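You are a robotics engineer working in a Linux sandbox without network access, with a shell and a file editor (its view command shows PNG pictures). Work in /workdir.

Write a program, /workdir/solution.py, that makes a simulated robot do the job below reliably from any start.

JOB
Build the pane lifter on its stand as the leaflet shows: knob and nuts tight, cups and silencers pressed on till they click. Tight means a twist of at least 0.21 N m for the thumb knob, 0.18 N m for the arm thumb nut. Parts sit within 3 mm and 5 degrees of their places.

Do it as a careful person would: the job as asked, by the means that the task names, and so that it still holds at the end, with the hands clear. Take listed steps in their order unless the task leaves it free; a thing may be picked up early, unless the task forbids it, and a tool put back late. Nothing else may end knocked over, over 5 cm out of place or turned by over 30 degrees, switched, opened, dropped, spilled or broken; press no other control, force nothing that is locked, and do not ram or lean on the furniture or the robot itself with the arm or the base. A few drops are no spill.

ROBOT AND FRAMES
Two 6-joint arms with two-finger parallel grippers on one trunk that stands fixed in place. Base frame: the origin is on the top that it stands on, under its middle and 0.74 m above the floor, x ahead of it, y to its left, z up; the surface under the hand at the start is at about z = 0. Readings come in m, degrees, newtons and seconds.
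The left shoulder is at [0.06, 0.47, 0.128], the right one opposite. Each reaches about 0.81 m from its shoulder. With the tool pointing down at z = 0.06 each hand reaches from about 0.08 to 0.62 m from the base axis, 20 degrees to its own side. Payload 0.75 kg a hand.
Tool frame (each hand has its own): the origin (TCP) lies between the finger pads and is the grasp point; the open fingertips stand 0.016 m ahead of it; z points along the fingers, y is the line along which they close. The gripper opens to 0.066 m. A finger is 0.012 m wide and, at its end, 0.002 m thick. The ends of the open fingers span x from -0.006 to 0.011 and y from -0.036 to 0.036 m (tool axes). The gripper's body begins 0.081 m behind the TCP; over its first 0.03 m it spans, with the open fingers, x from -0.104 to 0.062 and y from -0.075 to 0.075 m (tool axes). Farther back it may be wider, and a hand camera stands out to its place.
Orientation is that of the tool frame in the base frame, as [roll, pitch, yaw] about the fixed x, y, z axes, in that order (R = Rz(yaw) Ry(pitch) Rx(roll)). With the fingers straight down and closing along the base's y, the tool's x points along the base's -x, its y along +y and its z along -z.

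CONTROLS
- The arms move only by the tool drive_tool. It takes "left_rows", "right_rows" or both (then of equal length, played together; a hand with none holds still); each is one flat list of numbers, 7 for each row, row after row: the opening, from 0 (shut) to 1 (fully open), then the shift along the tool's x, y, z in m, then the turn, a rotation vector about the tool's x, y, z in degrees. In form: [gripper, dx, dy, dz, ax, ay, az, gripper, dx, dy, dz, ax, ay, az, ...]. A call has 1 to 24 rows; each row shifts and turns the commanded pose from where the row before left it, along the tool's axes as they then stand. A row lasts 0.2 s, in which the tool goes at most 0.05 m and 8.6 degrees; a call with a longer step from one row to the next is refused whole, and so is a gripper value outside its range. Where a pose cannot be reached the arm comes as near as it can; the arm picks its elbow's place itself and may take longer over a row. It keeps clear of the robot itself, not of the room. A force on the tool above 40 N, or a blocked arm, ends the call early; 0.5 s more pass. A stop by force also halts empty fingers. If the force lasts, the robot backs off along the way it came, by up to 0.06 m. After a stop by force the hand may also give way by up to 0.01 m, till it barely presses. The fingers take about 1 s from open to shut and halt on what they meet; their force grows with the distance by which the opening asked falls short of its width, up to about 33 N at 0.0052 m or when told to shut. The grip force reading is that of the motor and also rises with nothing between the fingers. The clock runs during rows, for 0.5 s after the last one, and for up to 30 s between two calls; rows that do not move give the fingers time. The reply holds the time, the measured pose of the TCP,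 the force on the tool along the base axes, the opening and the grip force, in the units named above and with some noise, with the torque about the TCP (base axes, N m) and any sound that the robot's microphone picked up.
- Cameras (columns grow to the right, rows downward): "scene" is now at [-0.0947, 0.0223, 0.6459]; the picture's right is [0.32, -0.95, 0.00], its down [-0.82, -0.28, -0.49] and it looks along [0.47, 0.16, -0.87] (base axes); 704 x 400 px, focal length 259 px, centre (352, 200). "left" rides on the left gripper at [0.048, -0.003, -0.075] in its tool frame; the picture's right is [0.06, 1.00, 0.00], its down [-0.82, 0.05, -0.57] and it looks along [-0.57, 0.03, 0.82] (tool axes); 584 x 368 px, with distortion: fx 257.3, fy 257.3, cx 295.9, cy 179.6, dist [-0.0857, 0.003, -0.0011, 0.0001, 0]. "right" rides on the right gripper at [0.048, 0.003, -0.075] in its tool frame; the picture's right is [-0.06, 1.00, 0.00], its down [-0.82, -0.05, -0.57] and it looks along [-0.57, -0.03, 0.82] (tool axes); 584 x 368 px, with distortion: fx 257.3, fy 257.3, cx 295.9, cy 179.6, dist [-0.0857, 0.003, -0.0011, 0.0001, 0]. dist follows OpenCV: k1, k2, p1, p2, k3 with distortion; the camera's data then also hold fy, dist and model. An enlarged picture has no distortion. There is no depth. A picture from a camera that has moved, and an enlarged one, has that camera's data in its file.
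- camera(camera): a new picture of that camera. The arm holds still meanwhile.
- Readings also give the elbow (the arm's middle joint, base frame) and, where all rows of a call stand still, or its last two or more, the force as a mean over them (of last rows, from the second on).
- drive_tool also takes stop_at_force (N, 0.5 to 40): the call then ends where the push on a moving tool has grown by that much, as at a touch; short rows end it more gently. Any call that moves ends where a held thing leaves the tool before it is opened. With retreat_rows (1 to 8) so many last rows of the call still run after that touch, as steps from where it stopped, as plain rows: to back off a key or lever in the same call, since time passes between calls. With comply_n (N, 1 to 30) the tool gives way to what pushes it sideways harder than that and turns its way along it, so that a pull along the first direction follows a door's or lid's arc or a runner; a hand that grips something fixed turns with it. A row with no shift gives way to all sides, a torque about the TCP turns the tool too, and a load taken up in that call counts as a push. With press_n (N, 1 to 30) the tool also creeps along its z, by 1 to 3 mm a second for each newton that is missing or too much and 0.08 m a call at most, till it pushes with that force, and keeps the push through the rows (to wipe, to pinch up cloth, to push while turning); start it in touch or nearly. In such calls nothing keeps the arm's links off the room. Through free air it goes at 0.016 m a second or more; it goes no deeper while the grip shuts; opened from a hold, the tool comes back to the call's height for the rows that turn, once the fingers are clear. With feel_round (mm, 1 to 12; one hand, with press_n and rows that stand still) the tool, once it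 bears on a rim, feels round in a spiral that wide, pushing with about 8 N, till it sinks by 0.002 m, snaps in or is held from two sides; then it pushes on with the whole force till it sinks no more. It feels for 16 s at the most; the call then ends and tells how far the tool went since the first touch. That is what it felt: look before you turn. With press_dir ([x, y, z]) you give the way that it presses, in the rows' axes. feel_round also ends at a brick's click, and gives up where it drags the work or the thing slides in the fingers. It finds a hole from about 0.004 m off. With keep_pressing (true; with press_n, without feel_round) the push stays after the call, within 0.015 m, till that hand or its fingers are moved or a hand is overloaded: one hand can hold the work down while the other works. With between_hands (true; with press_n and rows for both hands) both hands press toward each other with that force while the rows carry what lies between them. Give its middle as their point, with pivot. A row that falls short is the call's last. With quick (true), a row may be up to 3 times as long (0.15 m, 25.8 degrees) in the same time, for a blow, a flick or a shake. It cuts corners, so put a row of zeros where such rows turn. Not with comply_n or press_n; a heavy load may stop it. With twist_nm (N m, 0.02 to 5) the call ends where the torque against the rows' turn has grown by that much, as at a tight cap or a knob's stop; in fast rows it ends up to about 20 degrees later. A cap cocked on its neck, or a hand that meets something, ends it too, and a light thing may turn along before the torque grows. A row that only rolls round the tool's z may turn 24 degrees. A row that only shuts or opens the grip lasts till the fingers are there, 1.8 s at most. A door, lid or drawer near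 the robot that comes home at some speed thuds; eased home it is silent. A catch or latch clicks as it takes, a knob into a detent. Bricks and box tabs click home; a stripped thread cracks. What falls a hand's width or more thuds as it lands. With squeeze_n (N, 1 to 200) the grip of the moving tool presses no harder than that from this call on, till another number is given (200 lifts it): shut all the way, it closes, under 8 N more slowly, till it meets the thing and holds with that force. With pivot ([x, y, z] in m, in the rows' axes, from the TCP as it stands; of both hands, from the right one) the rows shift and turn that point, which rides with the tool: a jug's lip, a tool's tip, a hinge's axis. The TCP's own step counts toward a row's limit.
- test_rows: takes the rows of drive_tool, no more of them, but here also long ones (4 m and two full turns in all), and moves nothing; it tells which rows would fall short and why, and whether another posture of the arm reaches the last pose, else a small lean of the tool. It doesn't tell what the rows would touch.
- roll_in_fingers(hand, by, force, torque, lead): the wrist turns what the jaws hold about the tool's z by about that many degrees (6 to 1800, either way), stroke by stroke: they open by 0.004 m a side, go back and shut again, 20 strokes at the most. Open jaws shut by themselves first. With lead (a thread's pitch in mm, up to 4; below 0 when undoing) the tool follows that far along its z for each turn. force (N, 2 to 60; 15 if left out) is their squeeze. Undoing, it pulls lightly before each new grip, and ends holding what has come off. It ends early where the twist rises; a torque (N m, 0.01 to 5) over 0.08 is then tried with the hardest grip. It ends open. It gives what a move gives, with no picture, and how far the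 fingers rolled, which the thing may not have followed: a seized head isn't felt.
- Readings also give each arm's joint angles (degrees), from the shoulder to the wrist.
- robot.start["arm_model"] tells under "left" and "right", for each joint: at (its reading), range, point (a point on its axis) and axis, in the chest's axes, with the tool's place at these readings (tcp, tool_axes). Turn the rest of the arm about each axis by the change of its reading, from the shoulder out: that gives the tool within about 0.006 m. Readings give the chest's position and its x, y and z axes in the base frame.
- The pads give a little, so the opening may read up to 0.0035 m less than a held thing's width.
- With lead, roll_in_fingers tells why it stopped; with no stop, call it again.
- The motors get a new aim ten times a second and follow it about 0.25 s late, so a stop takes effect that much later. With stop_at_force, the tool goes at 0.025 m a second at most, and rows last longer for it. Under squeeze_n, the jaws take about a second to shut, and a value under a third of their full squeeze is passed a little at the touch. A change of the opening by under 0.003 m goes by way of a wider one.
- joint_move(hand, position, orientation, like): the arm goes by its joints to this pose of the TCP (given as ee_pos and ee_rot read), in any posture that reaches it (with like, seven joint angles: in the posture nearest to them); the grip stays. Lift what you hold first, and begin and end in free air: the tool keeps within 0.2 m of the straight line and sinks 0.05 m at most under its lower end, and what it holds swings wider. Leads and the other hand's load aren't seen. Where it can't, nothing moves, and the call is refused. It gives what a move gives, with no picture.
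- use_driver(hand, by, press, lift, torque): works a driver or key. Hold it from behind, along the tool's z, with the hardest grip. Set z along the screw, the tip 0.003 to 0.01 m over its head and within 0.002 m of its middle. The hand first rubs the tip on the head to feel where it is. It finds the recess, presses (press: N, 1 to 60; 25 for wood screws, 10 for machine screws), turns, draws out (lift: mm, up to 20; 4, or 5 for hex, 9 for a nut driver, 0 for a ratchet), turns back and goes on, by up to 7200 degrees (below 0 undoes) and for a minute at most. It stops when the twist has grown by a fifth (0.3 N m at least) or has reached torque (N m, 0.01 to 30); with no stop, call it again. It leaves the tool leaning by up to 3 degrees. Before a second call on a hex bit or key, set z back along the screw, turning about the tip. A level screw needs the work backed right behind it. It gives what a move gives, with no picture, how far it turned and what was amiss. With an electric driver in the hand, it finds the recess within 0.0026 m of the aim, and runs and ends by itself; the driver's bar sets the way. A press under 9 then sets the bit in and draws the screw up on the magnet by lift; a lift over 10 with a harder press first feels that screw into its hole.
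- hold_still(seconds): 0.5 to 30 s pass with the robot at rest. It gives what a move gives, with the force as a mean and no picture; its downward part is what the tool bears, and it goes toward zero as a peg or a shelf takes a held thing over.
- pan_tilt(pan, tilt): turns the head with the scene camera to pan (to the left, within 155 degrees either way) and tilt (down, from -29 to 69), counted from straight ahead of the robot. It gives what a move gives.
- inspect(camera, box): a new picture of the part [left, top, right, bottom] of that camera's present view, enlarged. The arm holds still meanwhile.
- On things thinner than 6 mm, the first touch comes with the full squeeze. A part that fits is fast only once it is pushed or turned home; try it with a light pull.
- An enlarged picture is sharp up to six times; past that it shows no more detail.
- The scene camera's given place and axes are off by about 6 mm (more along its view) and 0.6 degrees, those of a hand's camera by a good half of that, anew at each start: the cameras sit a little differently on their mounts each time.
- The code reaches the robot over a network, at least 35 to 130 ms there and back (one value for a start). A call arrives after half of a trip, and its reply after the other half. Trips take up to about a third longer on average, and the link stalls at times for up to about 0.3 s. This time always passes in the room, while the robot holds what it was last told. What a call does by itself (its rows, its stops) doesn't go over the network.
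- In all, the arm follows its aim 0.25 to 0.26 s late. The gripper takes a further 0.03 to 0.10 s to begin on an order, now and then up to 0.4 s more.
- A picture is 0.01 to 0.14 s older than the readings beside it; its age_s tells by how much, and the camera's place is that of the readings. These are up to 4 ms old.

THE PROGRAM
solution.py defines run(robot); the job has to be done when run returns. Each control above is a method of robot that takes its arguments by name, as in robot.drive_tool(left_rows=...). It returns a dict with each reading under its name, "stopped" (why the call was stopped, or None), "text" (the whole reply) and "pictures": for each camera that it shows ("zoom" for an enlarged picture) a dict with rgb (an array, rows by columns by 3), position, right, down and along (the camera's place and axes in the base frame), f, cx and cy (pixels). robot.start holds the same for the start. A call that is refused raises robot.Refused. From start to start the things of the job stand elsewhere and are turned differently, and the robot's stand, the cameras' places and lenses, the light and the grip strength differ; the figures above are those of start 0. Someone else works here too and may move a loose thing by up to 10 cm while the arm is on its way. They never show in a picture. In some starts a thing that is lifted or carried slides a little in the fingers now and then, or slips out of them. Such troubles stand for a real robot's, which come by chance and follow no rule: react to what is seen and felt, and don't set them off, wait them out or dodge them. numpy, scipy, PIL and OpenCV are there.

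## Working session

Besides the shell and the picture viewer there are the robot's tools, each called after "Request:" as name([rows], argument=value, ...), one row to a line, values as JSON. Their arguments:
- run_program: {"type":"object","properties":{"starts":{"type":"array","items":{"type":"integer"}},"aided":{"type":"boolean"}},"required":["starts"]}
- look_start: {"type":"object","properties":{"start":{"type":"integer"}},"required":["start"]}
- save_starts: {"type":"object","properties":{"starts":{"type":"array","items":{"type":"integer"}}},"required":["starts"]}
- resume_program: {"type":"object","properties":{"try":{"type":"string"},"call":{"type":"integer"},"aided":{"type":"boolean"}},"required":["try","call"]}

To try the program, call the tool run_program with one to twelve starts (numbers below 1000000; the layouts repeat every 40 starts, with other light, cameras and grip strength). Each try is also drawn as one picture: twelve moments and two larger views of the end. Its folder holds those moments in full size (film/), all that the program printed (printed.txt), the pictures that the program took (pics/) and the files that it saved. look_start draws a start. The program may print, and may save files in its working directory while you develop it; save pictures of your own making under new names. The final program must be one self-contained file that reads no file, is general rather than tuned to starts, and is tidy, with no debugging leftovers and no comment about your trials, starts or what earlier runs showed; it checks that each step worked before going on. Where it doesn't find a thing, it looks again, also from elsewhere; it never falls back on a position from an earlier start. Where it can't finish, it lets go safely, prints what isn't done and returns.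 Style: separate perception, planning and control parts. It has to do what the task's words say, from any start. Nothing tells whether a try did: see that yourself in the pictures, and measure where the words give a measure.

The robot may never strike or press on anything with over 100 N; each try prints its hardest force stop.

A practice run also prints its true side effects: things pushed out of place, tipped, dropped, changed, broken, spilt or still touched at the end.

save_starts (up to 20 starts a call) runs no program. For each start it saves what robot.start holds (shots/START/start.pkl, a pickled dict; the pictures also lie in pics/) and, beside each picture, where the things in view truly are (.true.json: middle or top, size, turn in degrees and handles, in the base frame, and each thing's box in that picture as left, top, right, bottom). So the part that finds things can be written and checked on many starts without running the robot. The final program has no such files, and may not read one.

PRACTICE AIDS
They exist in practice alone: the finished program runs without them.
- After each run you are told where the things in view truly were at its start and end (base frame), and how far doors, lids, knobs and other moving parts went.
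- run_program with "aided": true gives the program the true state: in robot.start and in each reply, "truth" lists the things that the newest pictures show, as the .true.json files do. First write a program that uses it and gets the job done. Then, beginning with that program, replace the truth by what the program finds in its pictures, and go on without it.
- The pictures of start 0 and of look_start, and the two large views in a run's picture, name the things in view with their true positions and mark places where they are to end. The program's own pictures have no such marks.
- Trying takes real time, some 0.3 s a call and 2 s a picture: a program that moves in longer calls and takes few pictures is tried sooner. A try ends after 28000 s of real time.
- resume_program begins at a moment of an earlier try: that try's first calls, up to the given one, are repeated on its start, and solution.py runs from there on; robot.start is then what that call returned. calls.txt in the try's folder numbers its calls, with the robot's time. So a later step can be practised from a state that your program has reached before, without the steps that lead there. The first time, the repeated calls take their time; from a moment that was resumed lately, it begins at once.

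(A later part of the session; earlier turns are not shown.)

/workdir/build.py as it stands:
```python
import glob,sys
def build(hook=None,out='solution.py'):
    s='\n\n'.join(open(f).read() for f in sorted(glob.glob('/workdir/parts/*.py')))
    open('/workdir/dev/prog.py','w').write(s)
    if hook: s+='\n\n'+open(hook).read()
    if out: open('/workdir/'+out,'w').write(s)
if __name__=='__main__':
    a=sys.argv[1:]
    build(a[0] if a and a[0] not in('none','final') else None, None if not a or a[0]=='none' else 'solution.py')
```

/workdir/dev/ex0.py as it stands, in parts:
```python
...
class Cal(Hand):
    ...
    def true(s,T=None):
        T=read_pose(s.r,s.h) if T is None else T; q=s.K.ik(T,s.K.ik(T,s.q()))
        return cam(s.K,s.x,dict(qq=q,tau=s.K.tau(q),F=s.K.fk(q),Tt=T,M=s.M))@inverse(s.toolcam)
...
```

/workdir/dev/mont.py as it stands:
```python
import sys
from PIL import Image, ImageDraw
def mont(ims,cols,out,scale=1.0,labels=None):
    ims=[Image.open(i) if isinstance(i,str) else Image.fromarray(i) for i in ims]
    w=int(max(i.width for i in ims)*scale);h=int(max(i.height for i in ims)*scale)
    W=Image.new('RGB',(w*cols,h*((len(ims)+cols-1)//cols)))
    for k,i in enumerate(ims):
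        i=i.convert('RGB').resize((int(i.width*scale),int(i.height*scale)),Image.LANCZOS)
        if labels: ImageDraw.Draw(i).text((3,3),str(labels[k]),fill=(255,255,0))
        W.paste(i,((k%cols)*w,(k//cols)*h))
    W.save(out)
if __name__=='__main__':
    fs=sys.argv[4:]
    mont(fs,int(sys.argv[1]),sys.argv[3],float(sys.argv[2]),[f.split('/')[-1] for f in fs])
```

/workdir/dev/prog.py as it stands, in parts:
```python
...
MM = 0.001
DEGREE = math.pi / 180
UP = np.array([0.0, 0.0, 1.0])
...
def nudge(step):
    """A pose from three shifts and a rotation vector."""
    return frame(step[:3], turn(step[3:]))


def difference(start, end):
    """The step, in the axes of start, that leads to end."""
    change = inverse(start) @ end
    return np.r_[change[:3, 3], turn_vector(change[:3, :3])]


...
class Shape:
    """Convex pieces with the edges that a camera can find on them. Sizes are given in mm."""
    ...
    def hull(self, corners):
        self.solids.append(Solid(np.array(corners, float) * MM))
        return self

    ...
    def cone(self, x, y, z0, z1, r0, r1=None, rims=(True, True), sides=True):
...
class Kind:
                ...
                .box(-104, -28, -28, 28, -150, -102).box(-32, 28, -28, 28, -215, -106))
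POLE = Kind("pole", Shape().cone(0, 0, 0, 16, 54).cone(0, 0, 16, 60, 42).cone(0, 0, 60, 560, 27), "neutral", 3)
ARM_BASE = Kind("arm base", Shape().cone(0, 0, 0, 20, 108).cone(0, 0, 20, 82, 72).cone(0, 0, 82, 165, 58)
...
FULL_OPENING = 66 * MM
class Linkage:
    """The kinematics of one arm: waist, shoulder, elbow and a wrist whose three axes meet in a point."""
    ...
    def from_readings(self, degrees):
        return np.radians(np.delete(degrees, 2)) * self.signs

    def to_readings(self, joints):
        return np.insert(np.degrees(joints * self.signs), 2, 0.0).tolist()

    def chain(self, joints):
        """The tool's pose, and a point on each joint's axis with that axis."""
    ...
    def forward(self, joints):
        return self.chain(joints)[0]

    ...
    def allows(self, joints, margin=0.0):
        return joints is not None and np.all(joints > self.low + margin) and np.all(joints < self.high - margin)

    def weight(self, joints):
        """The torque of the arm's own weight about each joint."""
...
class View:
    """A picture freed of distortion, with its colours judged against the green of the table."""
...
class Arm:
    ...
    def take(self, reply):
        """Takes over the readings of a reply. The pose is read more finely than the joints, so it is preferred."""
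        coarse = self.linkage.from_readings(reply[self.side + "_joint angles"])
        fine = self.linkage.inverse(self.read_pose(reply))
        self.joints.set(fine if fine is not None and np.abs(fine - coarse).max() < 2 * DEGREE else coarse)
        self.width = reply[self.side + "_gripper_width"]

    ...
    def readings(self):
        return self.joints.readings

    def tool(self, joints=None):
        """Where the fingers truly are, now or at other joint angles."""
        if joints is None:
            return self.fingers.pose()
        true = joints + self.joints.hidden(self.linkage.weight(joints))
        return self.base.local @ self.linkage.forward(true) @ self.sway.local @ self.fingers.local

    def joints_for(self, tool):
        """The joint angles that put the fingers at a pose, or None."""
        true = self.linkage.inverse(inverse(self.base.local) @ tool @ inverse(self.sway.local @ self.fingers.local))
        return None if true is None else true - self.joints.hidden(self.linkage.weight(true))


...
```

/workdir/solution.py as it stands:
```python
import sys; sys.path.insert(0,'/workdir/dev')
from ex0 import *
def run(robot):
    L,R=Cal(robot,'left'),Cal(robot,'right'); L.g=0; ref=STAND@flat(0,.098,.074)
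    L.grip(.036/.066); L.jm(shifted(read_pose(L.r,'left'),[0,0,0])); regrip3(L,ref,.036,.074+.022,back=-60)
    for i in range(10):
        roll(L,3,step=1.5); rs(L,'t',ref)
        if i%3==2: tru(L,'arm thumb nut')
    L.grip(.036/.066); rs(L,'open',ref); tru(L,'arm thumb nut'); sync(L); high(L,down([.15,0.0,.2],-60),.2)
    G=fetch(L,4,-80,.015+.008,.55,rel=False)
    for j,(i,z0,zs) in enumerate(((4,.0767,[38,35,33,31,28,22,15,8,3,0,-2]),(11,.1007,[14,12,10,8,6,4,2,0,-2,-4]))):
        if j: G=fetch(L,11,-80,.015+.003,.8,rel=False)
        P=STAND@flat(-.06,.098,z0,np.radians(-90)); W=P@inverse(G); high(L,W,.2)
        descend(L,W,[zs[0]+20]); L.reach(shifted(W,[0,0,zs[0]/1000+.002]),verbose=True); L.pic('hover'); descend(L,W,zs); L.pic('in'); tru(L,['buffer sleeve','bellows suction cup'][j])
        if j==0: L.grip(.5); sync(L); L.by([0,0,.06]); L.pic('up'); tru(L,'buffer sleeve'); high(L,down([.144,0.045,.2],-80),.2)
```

View /workdir/start0/pics/000_scene.png

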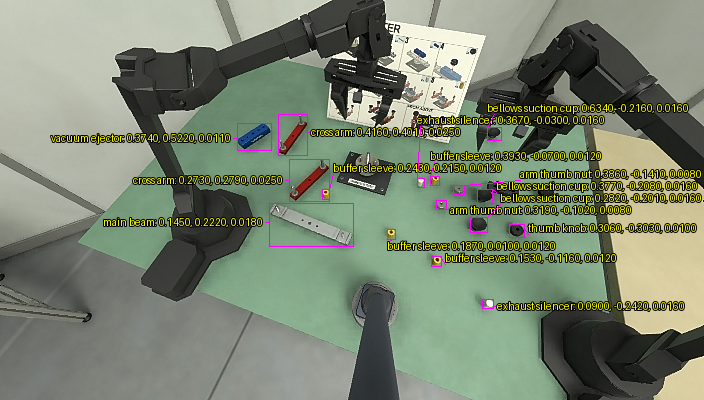

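```bash
cd /workdir && python3 - <<'E'
import re
p='parts/b_models.py'; s=open(p).read()
s=s.replace('''POLE = Kind("pole", Shape().cone(0, 0, 0, 16, 54).cone(0, 0, 16, 60, 42).cone(0, 0, 60, 560, 27), "neutral", 3)''',
'''POLE = Kind("pole", Shape().cone(0, 0, 0, 16, 54).cone(0, 0, 16, 60, 42).hull(
    [(x + dx, dy, z) for x, z in ((0, 60), (-230, 400)) for dx in (-30, 30) for dy in (-30, 30)]), "neutral", 3)''')
open(p,'w').write(s)
E
python3 build.py && python3 dev/v2.py; ls runs/00[2-5]_start1/pics | grep -i zoom | head -5; python3 - <<'E'
import sys,pickle,glob,json; sys.path.insert(0,'/workdir/dev')
from prog import *
S=pickle.load(open('/workdir/shots/1/start.pkl','rb'))
for h in('left','right'):
    L=Linkage(S['arm_model'][h],np.array(S['chest position'])); print(L.shoulder,L.upper,L.fore,L.hand,np.degrees(L.crank),np.degrees(L.low),np.degrees(L.high),L.signs)
    q=L.from_readings(S[h+'_joint angles']); print(np.degrees(q),L.forward(q)[:3,3],S[h+'_ee_pos'])
from PIL import Image
for f in glob.glob('/workdir/runs/*/pics/*zoom*.png')[:6]: print(f,Image.open(f).size,{k:v for k,v in json.load(open(f[:-3]+'json')).items() if k in('f','cx','cy','box')})
print(open('/workdir/shots/1/pics/000_scene.true.json').read()[:500])
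E
```

```text
0 2.8s stand [352.41 131.74] 179 sc1.45 d=0.447 leaf [543.43 123.79] 2 1.00  [1, 2, 1, 1, 2, 2, 1, 0, 4, 0]
1 4.8s stand [277.18  35.21] -179 sc1.32 d=0.486 leaf [500.45   8.3 ] 2 1.00  [1, 1, 1, 1, 2, 4, 2, 0, 3, 0]
2 3.4s stand [360.78 128.65] -179 sc1.44 d=0.455 leaf [551.18  92.38] -3 1.00  [1, 1, 1, 1, 2, 4, 1, 0, 2, 1]
3 4.9s stand [397.78  82.26] 179 sc1.43 d=0.514 leaf [607.9   73.87] 4 0.81  [1, 1, 1, 1, 2, 4, 1, 4, 3, 1]
4 4.1s stand [262.72 -13.24] 179 sc1.39 d=0.500 leaf [458.81 -72.92] 4 1.00  [1, 1, 1, 1, 2, 4, 1, 1, 4, 0]
5 5.1s stand [271.41 135.63] -180 sc1.33 d=0.396 leaf [468.34 193.93] -7 0.94  [1, 1, 1, 1, 2, 5, 1, 2, 4, 0]
6 4.5s stand [359.6  127.46] 180 sc1.37 d=0.455 leaf [580.57 138.44] -4 0.71  [1, 1, 1, 1, 1, 6, 1, 2, 4, 0]
7 3.2s stand [363.61  34.75] -179 sc1.32 d=0.531 leaf [573.99  89.08] 0 1.00  [1, 1, 1, 1, 1, 4, 1, 2, 3, 0]
8 3.5s stand [318.11  84.37] -180 sc1.20 d=0.464 leaf [541.4 109. ] 2 1.00  [1, 1, 1, 1, 2, 5, 1, 0, 3, 0]
9 3.8s stand [352.39 130.65] -180 sc1.46 d=0.448 leaf [564.87 182.26] 5 0.67  [1, 1, 1, 1, 1, 6, 2, 0, 4, 0]
10 3.9s stand [341.46  31.7 ] 180 sc1.48 d=0.521 leaf [554.38  64.09] 0 0.78  [1, 1, 1, 1, 2, 3, 1, 3, 4, 1]
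11 4.6s stand [255.73  22.07] 180 sc1.36 d=0.489 leaf [483.88  12.84] 0 1.00  [1, 1, 1, 1, 2, 4, 1, 1, 3, 0]
12 4.4s stand [343.93  23.33] -179 sc1.32 d=0.529 leaf [556.79  58.07] -2 0.94  [1, 1, 1, 1, 2, 3, 3, 0, 3, 0]
13 4.1s stand [354.38  31.19] 180 sc1.44 d=0.528 leaf [574.15  41.6 ] 2 0.83  [1, 1, 1, 1, 2, 4, 1, 0, 4, 1]
14 4.7s stand [356.24 139.09] -180 sc1.44 d=0.444 leaf [546.98  61.89] 0 1.00  [1, 1, 1, 1, 2, 5, 3, 1, 4, 0]
15 4.8s stand [400.42  81.37] 180 sc1.44 d=0.517 leaf [613.07 107.09] 3 0.68  [1, 3, 1, 1, 2, 3, 3, 0, 3, 2]
16 5.2s stand [344.2  117.15] 179 sc1.23 d=0.453 leaf [562.5   63.92] -1 0.71  [1, 1, 1, 1, 2, 4, 2, 2, 4, 0]
17 5.1s stand [311.31  89.77] 179 sc1.37 d=0.456 leaf [528.01  54.29] -4 0.94  [1, 1, 1, 1, 1, 4, 4, 1, 3, 0]
18 3.6s stand [ 417.17 -122.37] -180 sc1.42 d=0.498 leaf [ 629.28 -173.2 ] -5 1.00  [1, 1, 1, 1, 2, 4, 1, 3, 3, 0]
19 3.3s stand [359.24  30.25] -180 sc1.46 d=0.532 leaf [595.93 -17.47] -0 0.94  [1, 1, 1, 1, 2, 4, 1, 0, 1, 0]
003_zoom.json
003_zoom.png
003_zoom.json
003_zoom.png
004_zoom.json
[0.0599 0.4701 0.128 ] 0.30587090414094636 0.29994489493905374 0.19981566505156695 11.2377154581128 [-175. -104.    2. -175. -105. -175.] [175.  70. 178. 175. 126. 175.] [-1.  1.  1. -1.  1. -1.]
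[ 0.2 -3.9 90.8 -0.  93.9  0.1] [0.39567914 0.4712721  0.24779048] [0.3958, 0.471, 0.2477]
[ 0.0599 -0.4699  0.128 ] 0.3058667847282539 0.29997319880282636 0.19972385936587544 11.236487137874745 [-175. -104.    2. -175. -105. -175.] [175.  70. 178. 175. 126. 175.] [1. 1. 1. 1. 1. 1.]
[19.3 -0.2 85.6 -0.1 95.5 19.2] [ 0.39451956 -0.35308554  0.25256853] [0.3949, -0.353, 0.2525]
/workdir/runs/007_start1/pics/075_zoom.png (584, 372) {'f': 486.3, 'cx': 302.4, 'cy': 274.3}
/workdir/runs/007_start1/pics/021_zoom.png (584, 372) {'f': 755.2, 'cx': 265.5, 'cy': 222.4}
/workdir/runs/007_start1/pics/103_zoom.png (584, 372) {'f': 475.1, 'cx': 296.1, 'cy': 361.4}
/workdir/runs/007_start1/pics/080_zoom.png (584, 372) {'f': 475.1, 'cx': 291.8, 'cy': 361.1}
/workdir/runs/007_start1/pics/070_zoom.png (584, 372) {'f': 475.1, 'cx': 281.0, 'cy': 361.5}
/workdir/runs/007_start1/pics/044_zoom.png (584, 372) {'f': 718.8, 'cx': 288.7, 'cy': 525.2}
{"time_s": 0.0, "things": [{"name": "main beam", "centre": [0.052, 0.273, 0.018], "size": [0.236, 0.032, 0.036], "yaw": -113.0, "tilt": 0, "foot_top_z": [0.0, 0.036], "box": [199, 197, 292, 261]}, {"name": "vacuum ejector", "centre": [0.431, 0.462, 0.011], "size": [0.106, 0.032, 0.022], "yaw": 52.0, "tilt": 0, "foot_top_z": [0.0, 0.022], "box": [197, 74, 231, 106]}, {"name": "cross arm", "centre": [0.225, 0.225, 0.025], "size": [0.024, 0.146, 0.05], "yaw": 98.0, "tilt": 0, "foot_top_z": [0.0, 0.
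```

```bash
cd /workdir && cat > parts/f_control.py <<'E'
# ======================================================================================
# Control
# ======================================================================================

class Setback(Exception):
    """A step did not go as planned and has to be tried anew."""


class Link:
    """The way to the robot. Every reply brings what is known of the arms up to date."""

    def __init__(self, robot, world):
        self.robot, self.world = robot, world
        self.sounds = []

    def move(self, control, **arguments):
        try:
            reply = getattr(self.robot, control)(**arguments)
        except self.robot.Refused as refusal:
            raise Setback(f"{control} was refused: {refusal}") from refusal
        for arm in self.world.arms.values():
            arm.take(reply)
        if reply.get("heard"):
            self.sounds.append(str(reply["heard"]))
        return reply

    def picture(self, camera, box=None):
        if box is None:
            return View(self.robot.camera(camera=camera)["pictures"][camera])
        return View(self.robot.inspect(camera=camera, box=[int(edge) for edge in box])["pictures"]["zoom"])


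class Hand:
    """Moves one arm. Its joints sag and stick, so each is aimed past its goal by what it will stay behind."""

    SAG = np.radians([0, -0.16, -0.15, 0, -0.3, 0])                # per N m of weight
    PLAY = np.radians([0.1, 0.2, 0.2, 0.08, 0.2, 0.17])
    PLAY_PER_LOAD = np.radians([0, 0.09, 0.085, 0, 0.05, 0])
    ROLL_STIFFNESS = 0.15 / DEGREE                                 # N m per radian that the roll joint stays behind
    STRIDE, SWING, SPIN = 40 * MM, 8 * DEGREE, 23 * DEGREE         # the most that one row shifts, turns and rolls

    def __init__(self, link, arm):
        self.link, self.arm, self.linkage = link, arm, arm.linkage
        self.aim = arm.readings.copy()
        self.aim_is_known = False
        self.opening = min(arm.width, FULL_OPENING)
        self.learned = np.zeros((2, 6))                            # further lead, going down and going up

    def lead(self, joints, ways):
        """The aim that brings the joints there, each coming the given way (from -1 to 1; 0 leaves it at ease)."""
        load = self.linkage.weight(joints)
        learned = self.learned.mean(0) + ways * (self.learned[1] - self.learned[0]) / 2
        return joints + self.SAG * load + ways * (self.PLAY + self.PLAY_PER_LOAD * np.abs(load)) + learned

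    def checked(self, reply):
        if reply["stopped"]:
            self.aim, self.aim_is_known = self.arm.readings.copy(), False
            raise Setback(f"the {self.arm.side} arm was stopped: {reply['stopped']}")

    def set_aim(self, aim):
        pose = self.linkage.forward(aim)
        reply = self.link.move("joint_move", hand=self.arm.side, position=pose[:3, 3].tolist(),
                               orientation=Rotation.from_matrix(pose[:3, :3]).as_euler("xyz", degrees=True).tolist(),
                               like=self.linkage.to_readings(aim))
        self.aim, self.aim_is_known = aim, True
        self.checked(reply)

    def relax(self):
        """Aims at where the arm stands, so that it presses on nothing."""
        self.set_aim(self.lead(self.arm.readings, 0))

    def drive(self, steps, **options):
        rows = [[self.opening / FULL_OPENING, *step[:3], *np.degrees(step[3:])] for step in steps]
        for first in range(0, len(rows), 24):
            numbers = np.ravel(rows[first:first + 24]).tolist()
            self.checked(self.link.move("drive_tool", **{self.arm.side + "_rows": numbers}, **options))

    def set_opening(self, opening):
        self.opening = min(opening, FULL_OPENING)
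        self.drive([np.zeros(6)])

    def follow(self, route):
        """Goes along a route of joint angles, a list of legs, and halts briefly between the legs."""
        if not self.aim_is_known:
            self.relax()
        steps, joints, pose = [], self.arm.readings, self.linkage.forward(self.aim)
        aim, ways = self.aim, np.zeros(6)
        for leg in route:
            for goal in leg:
                ways = np.clip(ways + (goal - joints) / (0.3 * DEGREE), -1, 1)
                joints, aim = goal, self.lead(goal, ways)
                end = self.linkage.forward(aim)
                step = difference(pose, end)
                count = math.ceil(max(np.linalg.norm(step[:3]) / self.STRIDE, np.linalg.norm(step[3:]) / self.SWING))
                for left in range(count, 0, -1):
                    steps.append(difference(pose, end) / left)
                    pose = pose @ nudge(steps[-1])
            steps.append(np.zeros(6))
        self.drive(steps[:-1])
        self.aim = aim
        if np.abs(self.arm.readings - joints).max() > 5 * DEGREE:
            self.aim, self.aim_is_known = self.arm.readings.copy(), False
            raise Setback(f"the {self.arm.side} arm fell short of its route")

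    def step(self, tool, learn=True, push=0.0):
        """One short move toward a pose of the fingers, pushing down with so many newtons. Returns what is left."""
        goal = self.arm.joints_for(tool)
        if not self.linkage.allows(goal):
            raise Setback(f"the {self.arm.side} arm cannot reach its goal")
        change = goal - self.arm.readings
        moving = np.abs(change) > 0.04 * DEGREE
        slack = self.lead(goal, 1) - self.lead(goal, 0)
        resting = np.clip((self.aim - self.arm.readings - self.lead(goal, 0) + goal) / slack, -0.6, 0.6)
        aim = self.lead(goal, np.where(moving, np.sign(change), resting))
        self.set_aim(aim - self.SAG * self.linkage.pushing(goal, push))
        if learn:
            gain = 0.6 if np.abs(change).max() < 3 * DEGREE else 0.2
            behind = np.clip(goal - self.arm.readings, -0.3 * DEGREE, 0.3 * DEGREE)
            self.learned += gain * behind * moving * np.array([change < 0, change > 0])
            self.learned = np.clip(self.learned, -0.8 * DEGREE, 0.8 * DEGREE)
            self.learned[0] = np.minimum(self.learned[0], self.learned[1] + 1.5 * self.PLAY)
        return tool[:3, 3] - self.arm.tool()[:3, 3]

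    def reach(self, tool, aside=0.5 * MM, height=1 * MM, tries=5):
        """Brings the fingers to a pose nearby, through free air."""
        for _ in range(tries):
            left = self.step(tool)
            if np.hypot(*left[:2]) < aside and abs(left[2]) < height:
                break
        return left

    def roll(self, angle, twist=None):
        """Turns the last joint alone to an angle. Returns False where a twist (N m) ended that early."""
        if not self.aim_is_known:
            self.relax()
        change = angle - self.aim[5]
        count = math.ceil(abs(change) / self.SPIN)
        try:
            self.drive([np.r_[np.zeros(5), change / count]] * count, **({"twist_nm": twist} if twist else {}))
        except Setback as setback:
            if twist and "torque" in str(setback):
                return False
            raise
        self.aim = np.r_[self.aim[:5], angle]
        return True

    def twist(self):
        """The torque with which the last joint turns what the fingers hold."""
        return (self.aim[5] - self.arm.readings[5] - self.PLAY[5]) * self.ROLL_STIFFNESS
E
python3 - <<'E'
p='/workdir/parts/b_models.py'; s=open(p).read()
s+='''
    def pushing(self, joints, force):
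        """The torque about each joint that pushes the tool down with a force."""
        pose, points, axes = self.chain(joints)
        return force * np.cross(pose[:3, 3] - points, -UP).dot(axes.T).diagonal()
'''
open(p,'w').write(s)
E
python3 build.py; python3 - <<'E'
import sys,pickle; sys.path.insert(0,'/workdir/dev')
from prog import *
S=pickle.load(open('/workdir/shots/1/start.pkl','rb'))
L=Linkage(S['arm_model']['right'],np.array(S['chest position'])); q=L.from_readings(S['right_joint angles'])
print(L.weight(q),L.pushing(q,10), L.forward(q+np.radians([0,1,0,0,0,0]))[:3,3]-L.forward(q)[:3,3])
E
grep -n "sag\|SAG" dev/kin0.py | head; grep -n "def tau" -A8 dev/kin0.py; cat runs/031_start1/calls.txt | head -5
```

```text
[ 0.00000000e+00  4.60051383e+00  3.50913839e+00  1.18751459e-03
 -1.07712225e-02  6.83863061e-18] [ 0.00000000e+00  3.54423124e+00  2.95869798e+00  3.45861246e-03
 -3.13709697e-02  1.99804354e-18] [ 0.0020009   0.0007007  -0.00620451]
24:    def tau(s,q):
25-        T,P,A=s.fk(q,True)
26-        ms=[(1,(P[1]+P[2])/2,0.8),(2,(P[2]+P[3])/2,0.3),(3,(P[3]+P[4])/2,0.4),(4,(P[4]+P[5])/2,0.1),(5,T[:3,3]-0.1*T[:3,2],0.7)]
27-        return np.array([sum(A[j]@np.cross(c-P[j],[0,0,-9.81*m]) for k,c,m in ms if k>=j) for j in range(6)])
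28-def prep(e,K):
29-    h=e['h']; e['qq']=np.radians(e['r'][h+'_joint angles'])[IDX]; e['Tt']=read_pose(e['r'],h); e['F']=K.fk(e['qq']); e['tau']=K.tau(e['qq'])
30-    e['M']=inverse(e['Tt'])@View(e['pic']).pose
31-def cam(K,x,e):
32-    D=K.fk(e['qq']+x[:6]+x[12:18]*e['tau'])@inverse(e['F'])
1 1.7 s drive_tool
2 4.0 s drive_tool
3 7.7 s drive_tool
4 8.7 s drive_tool
5 9.6 s drive_tool
```

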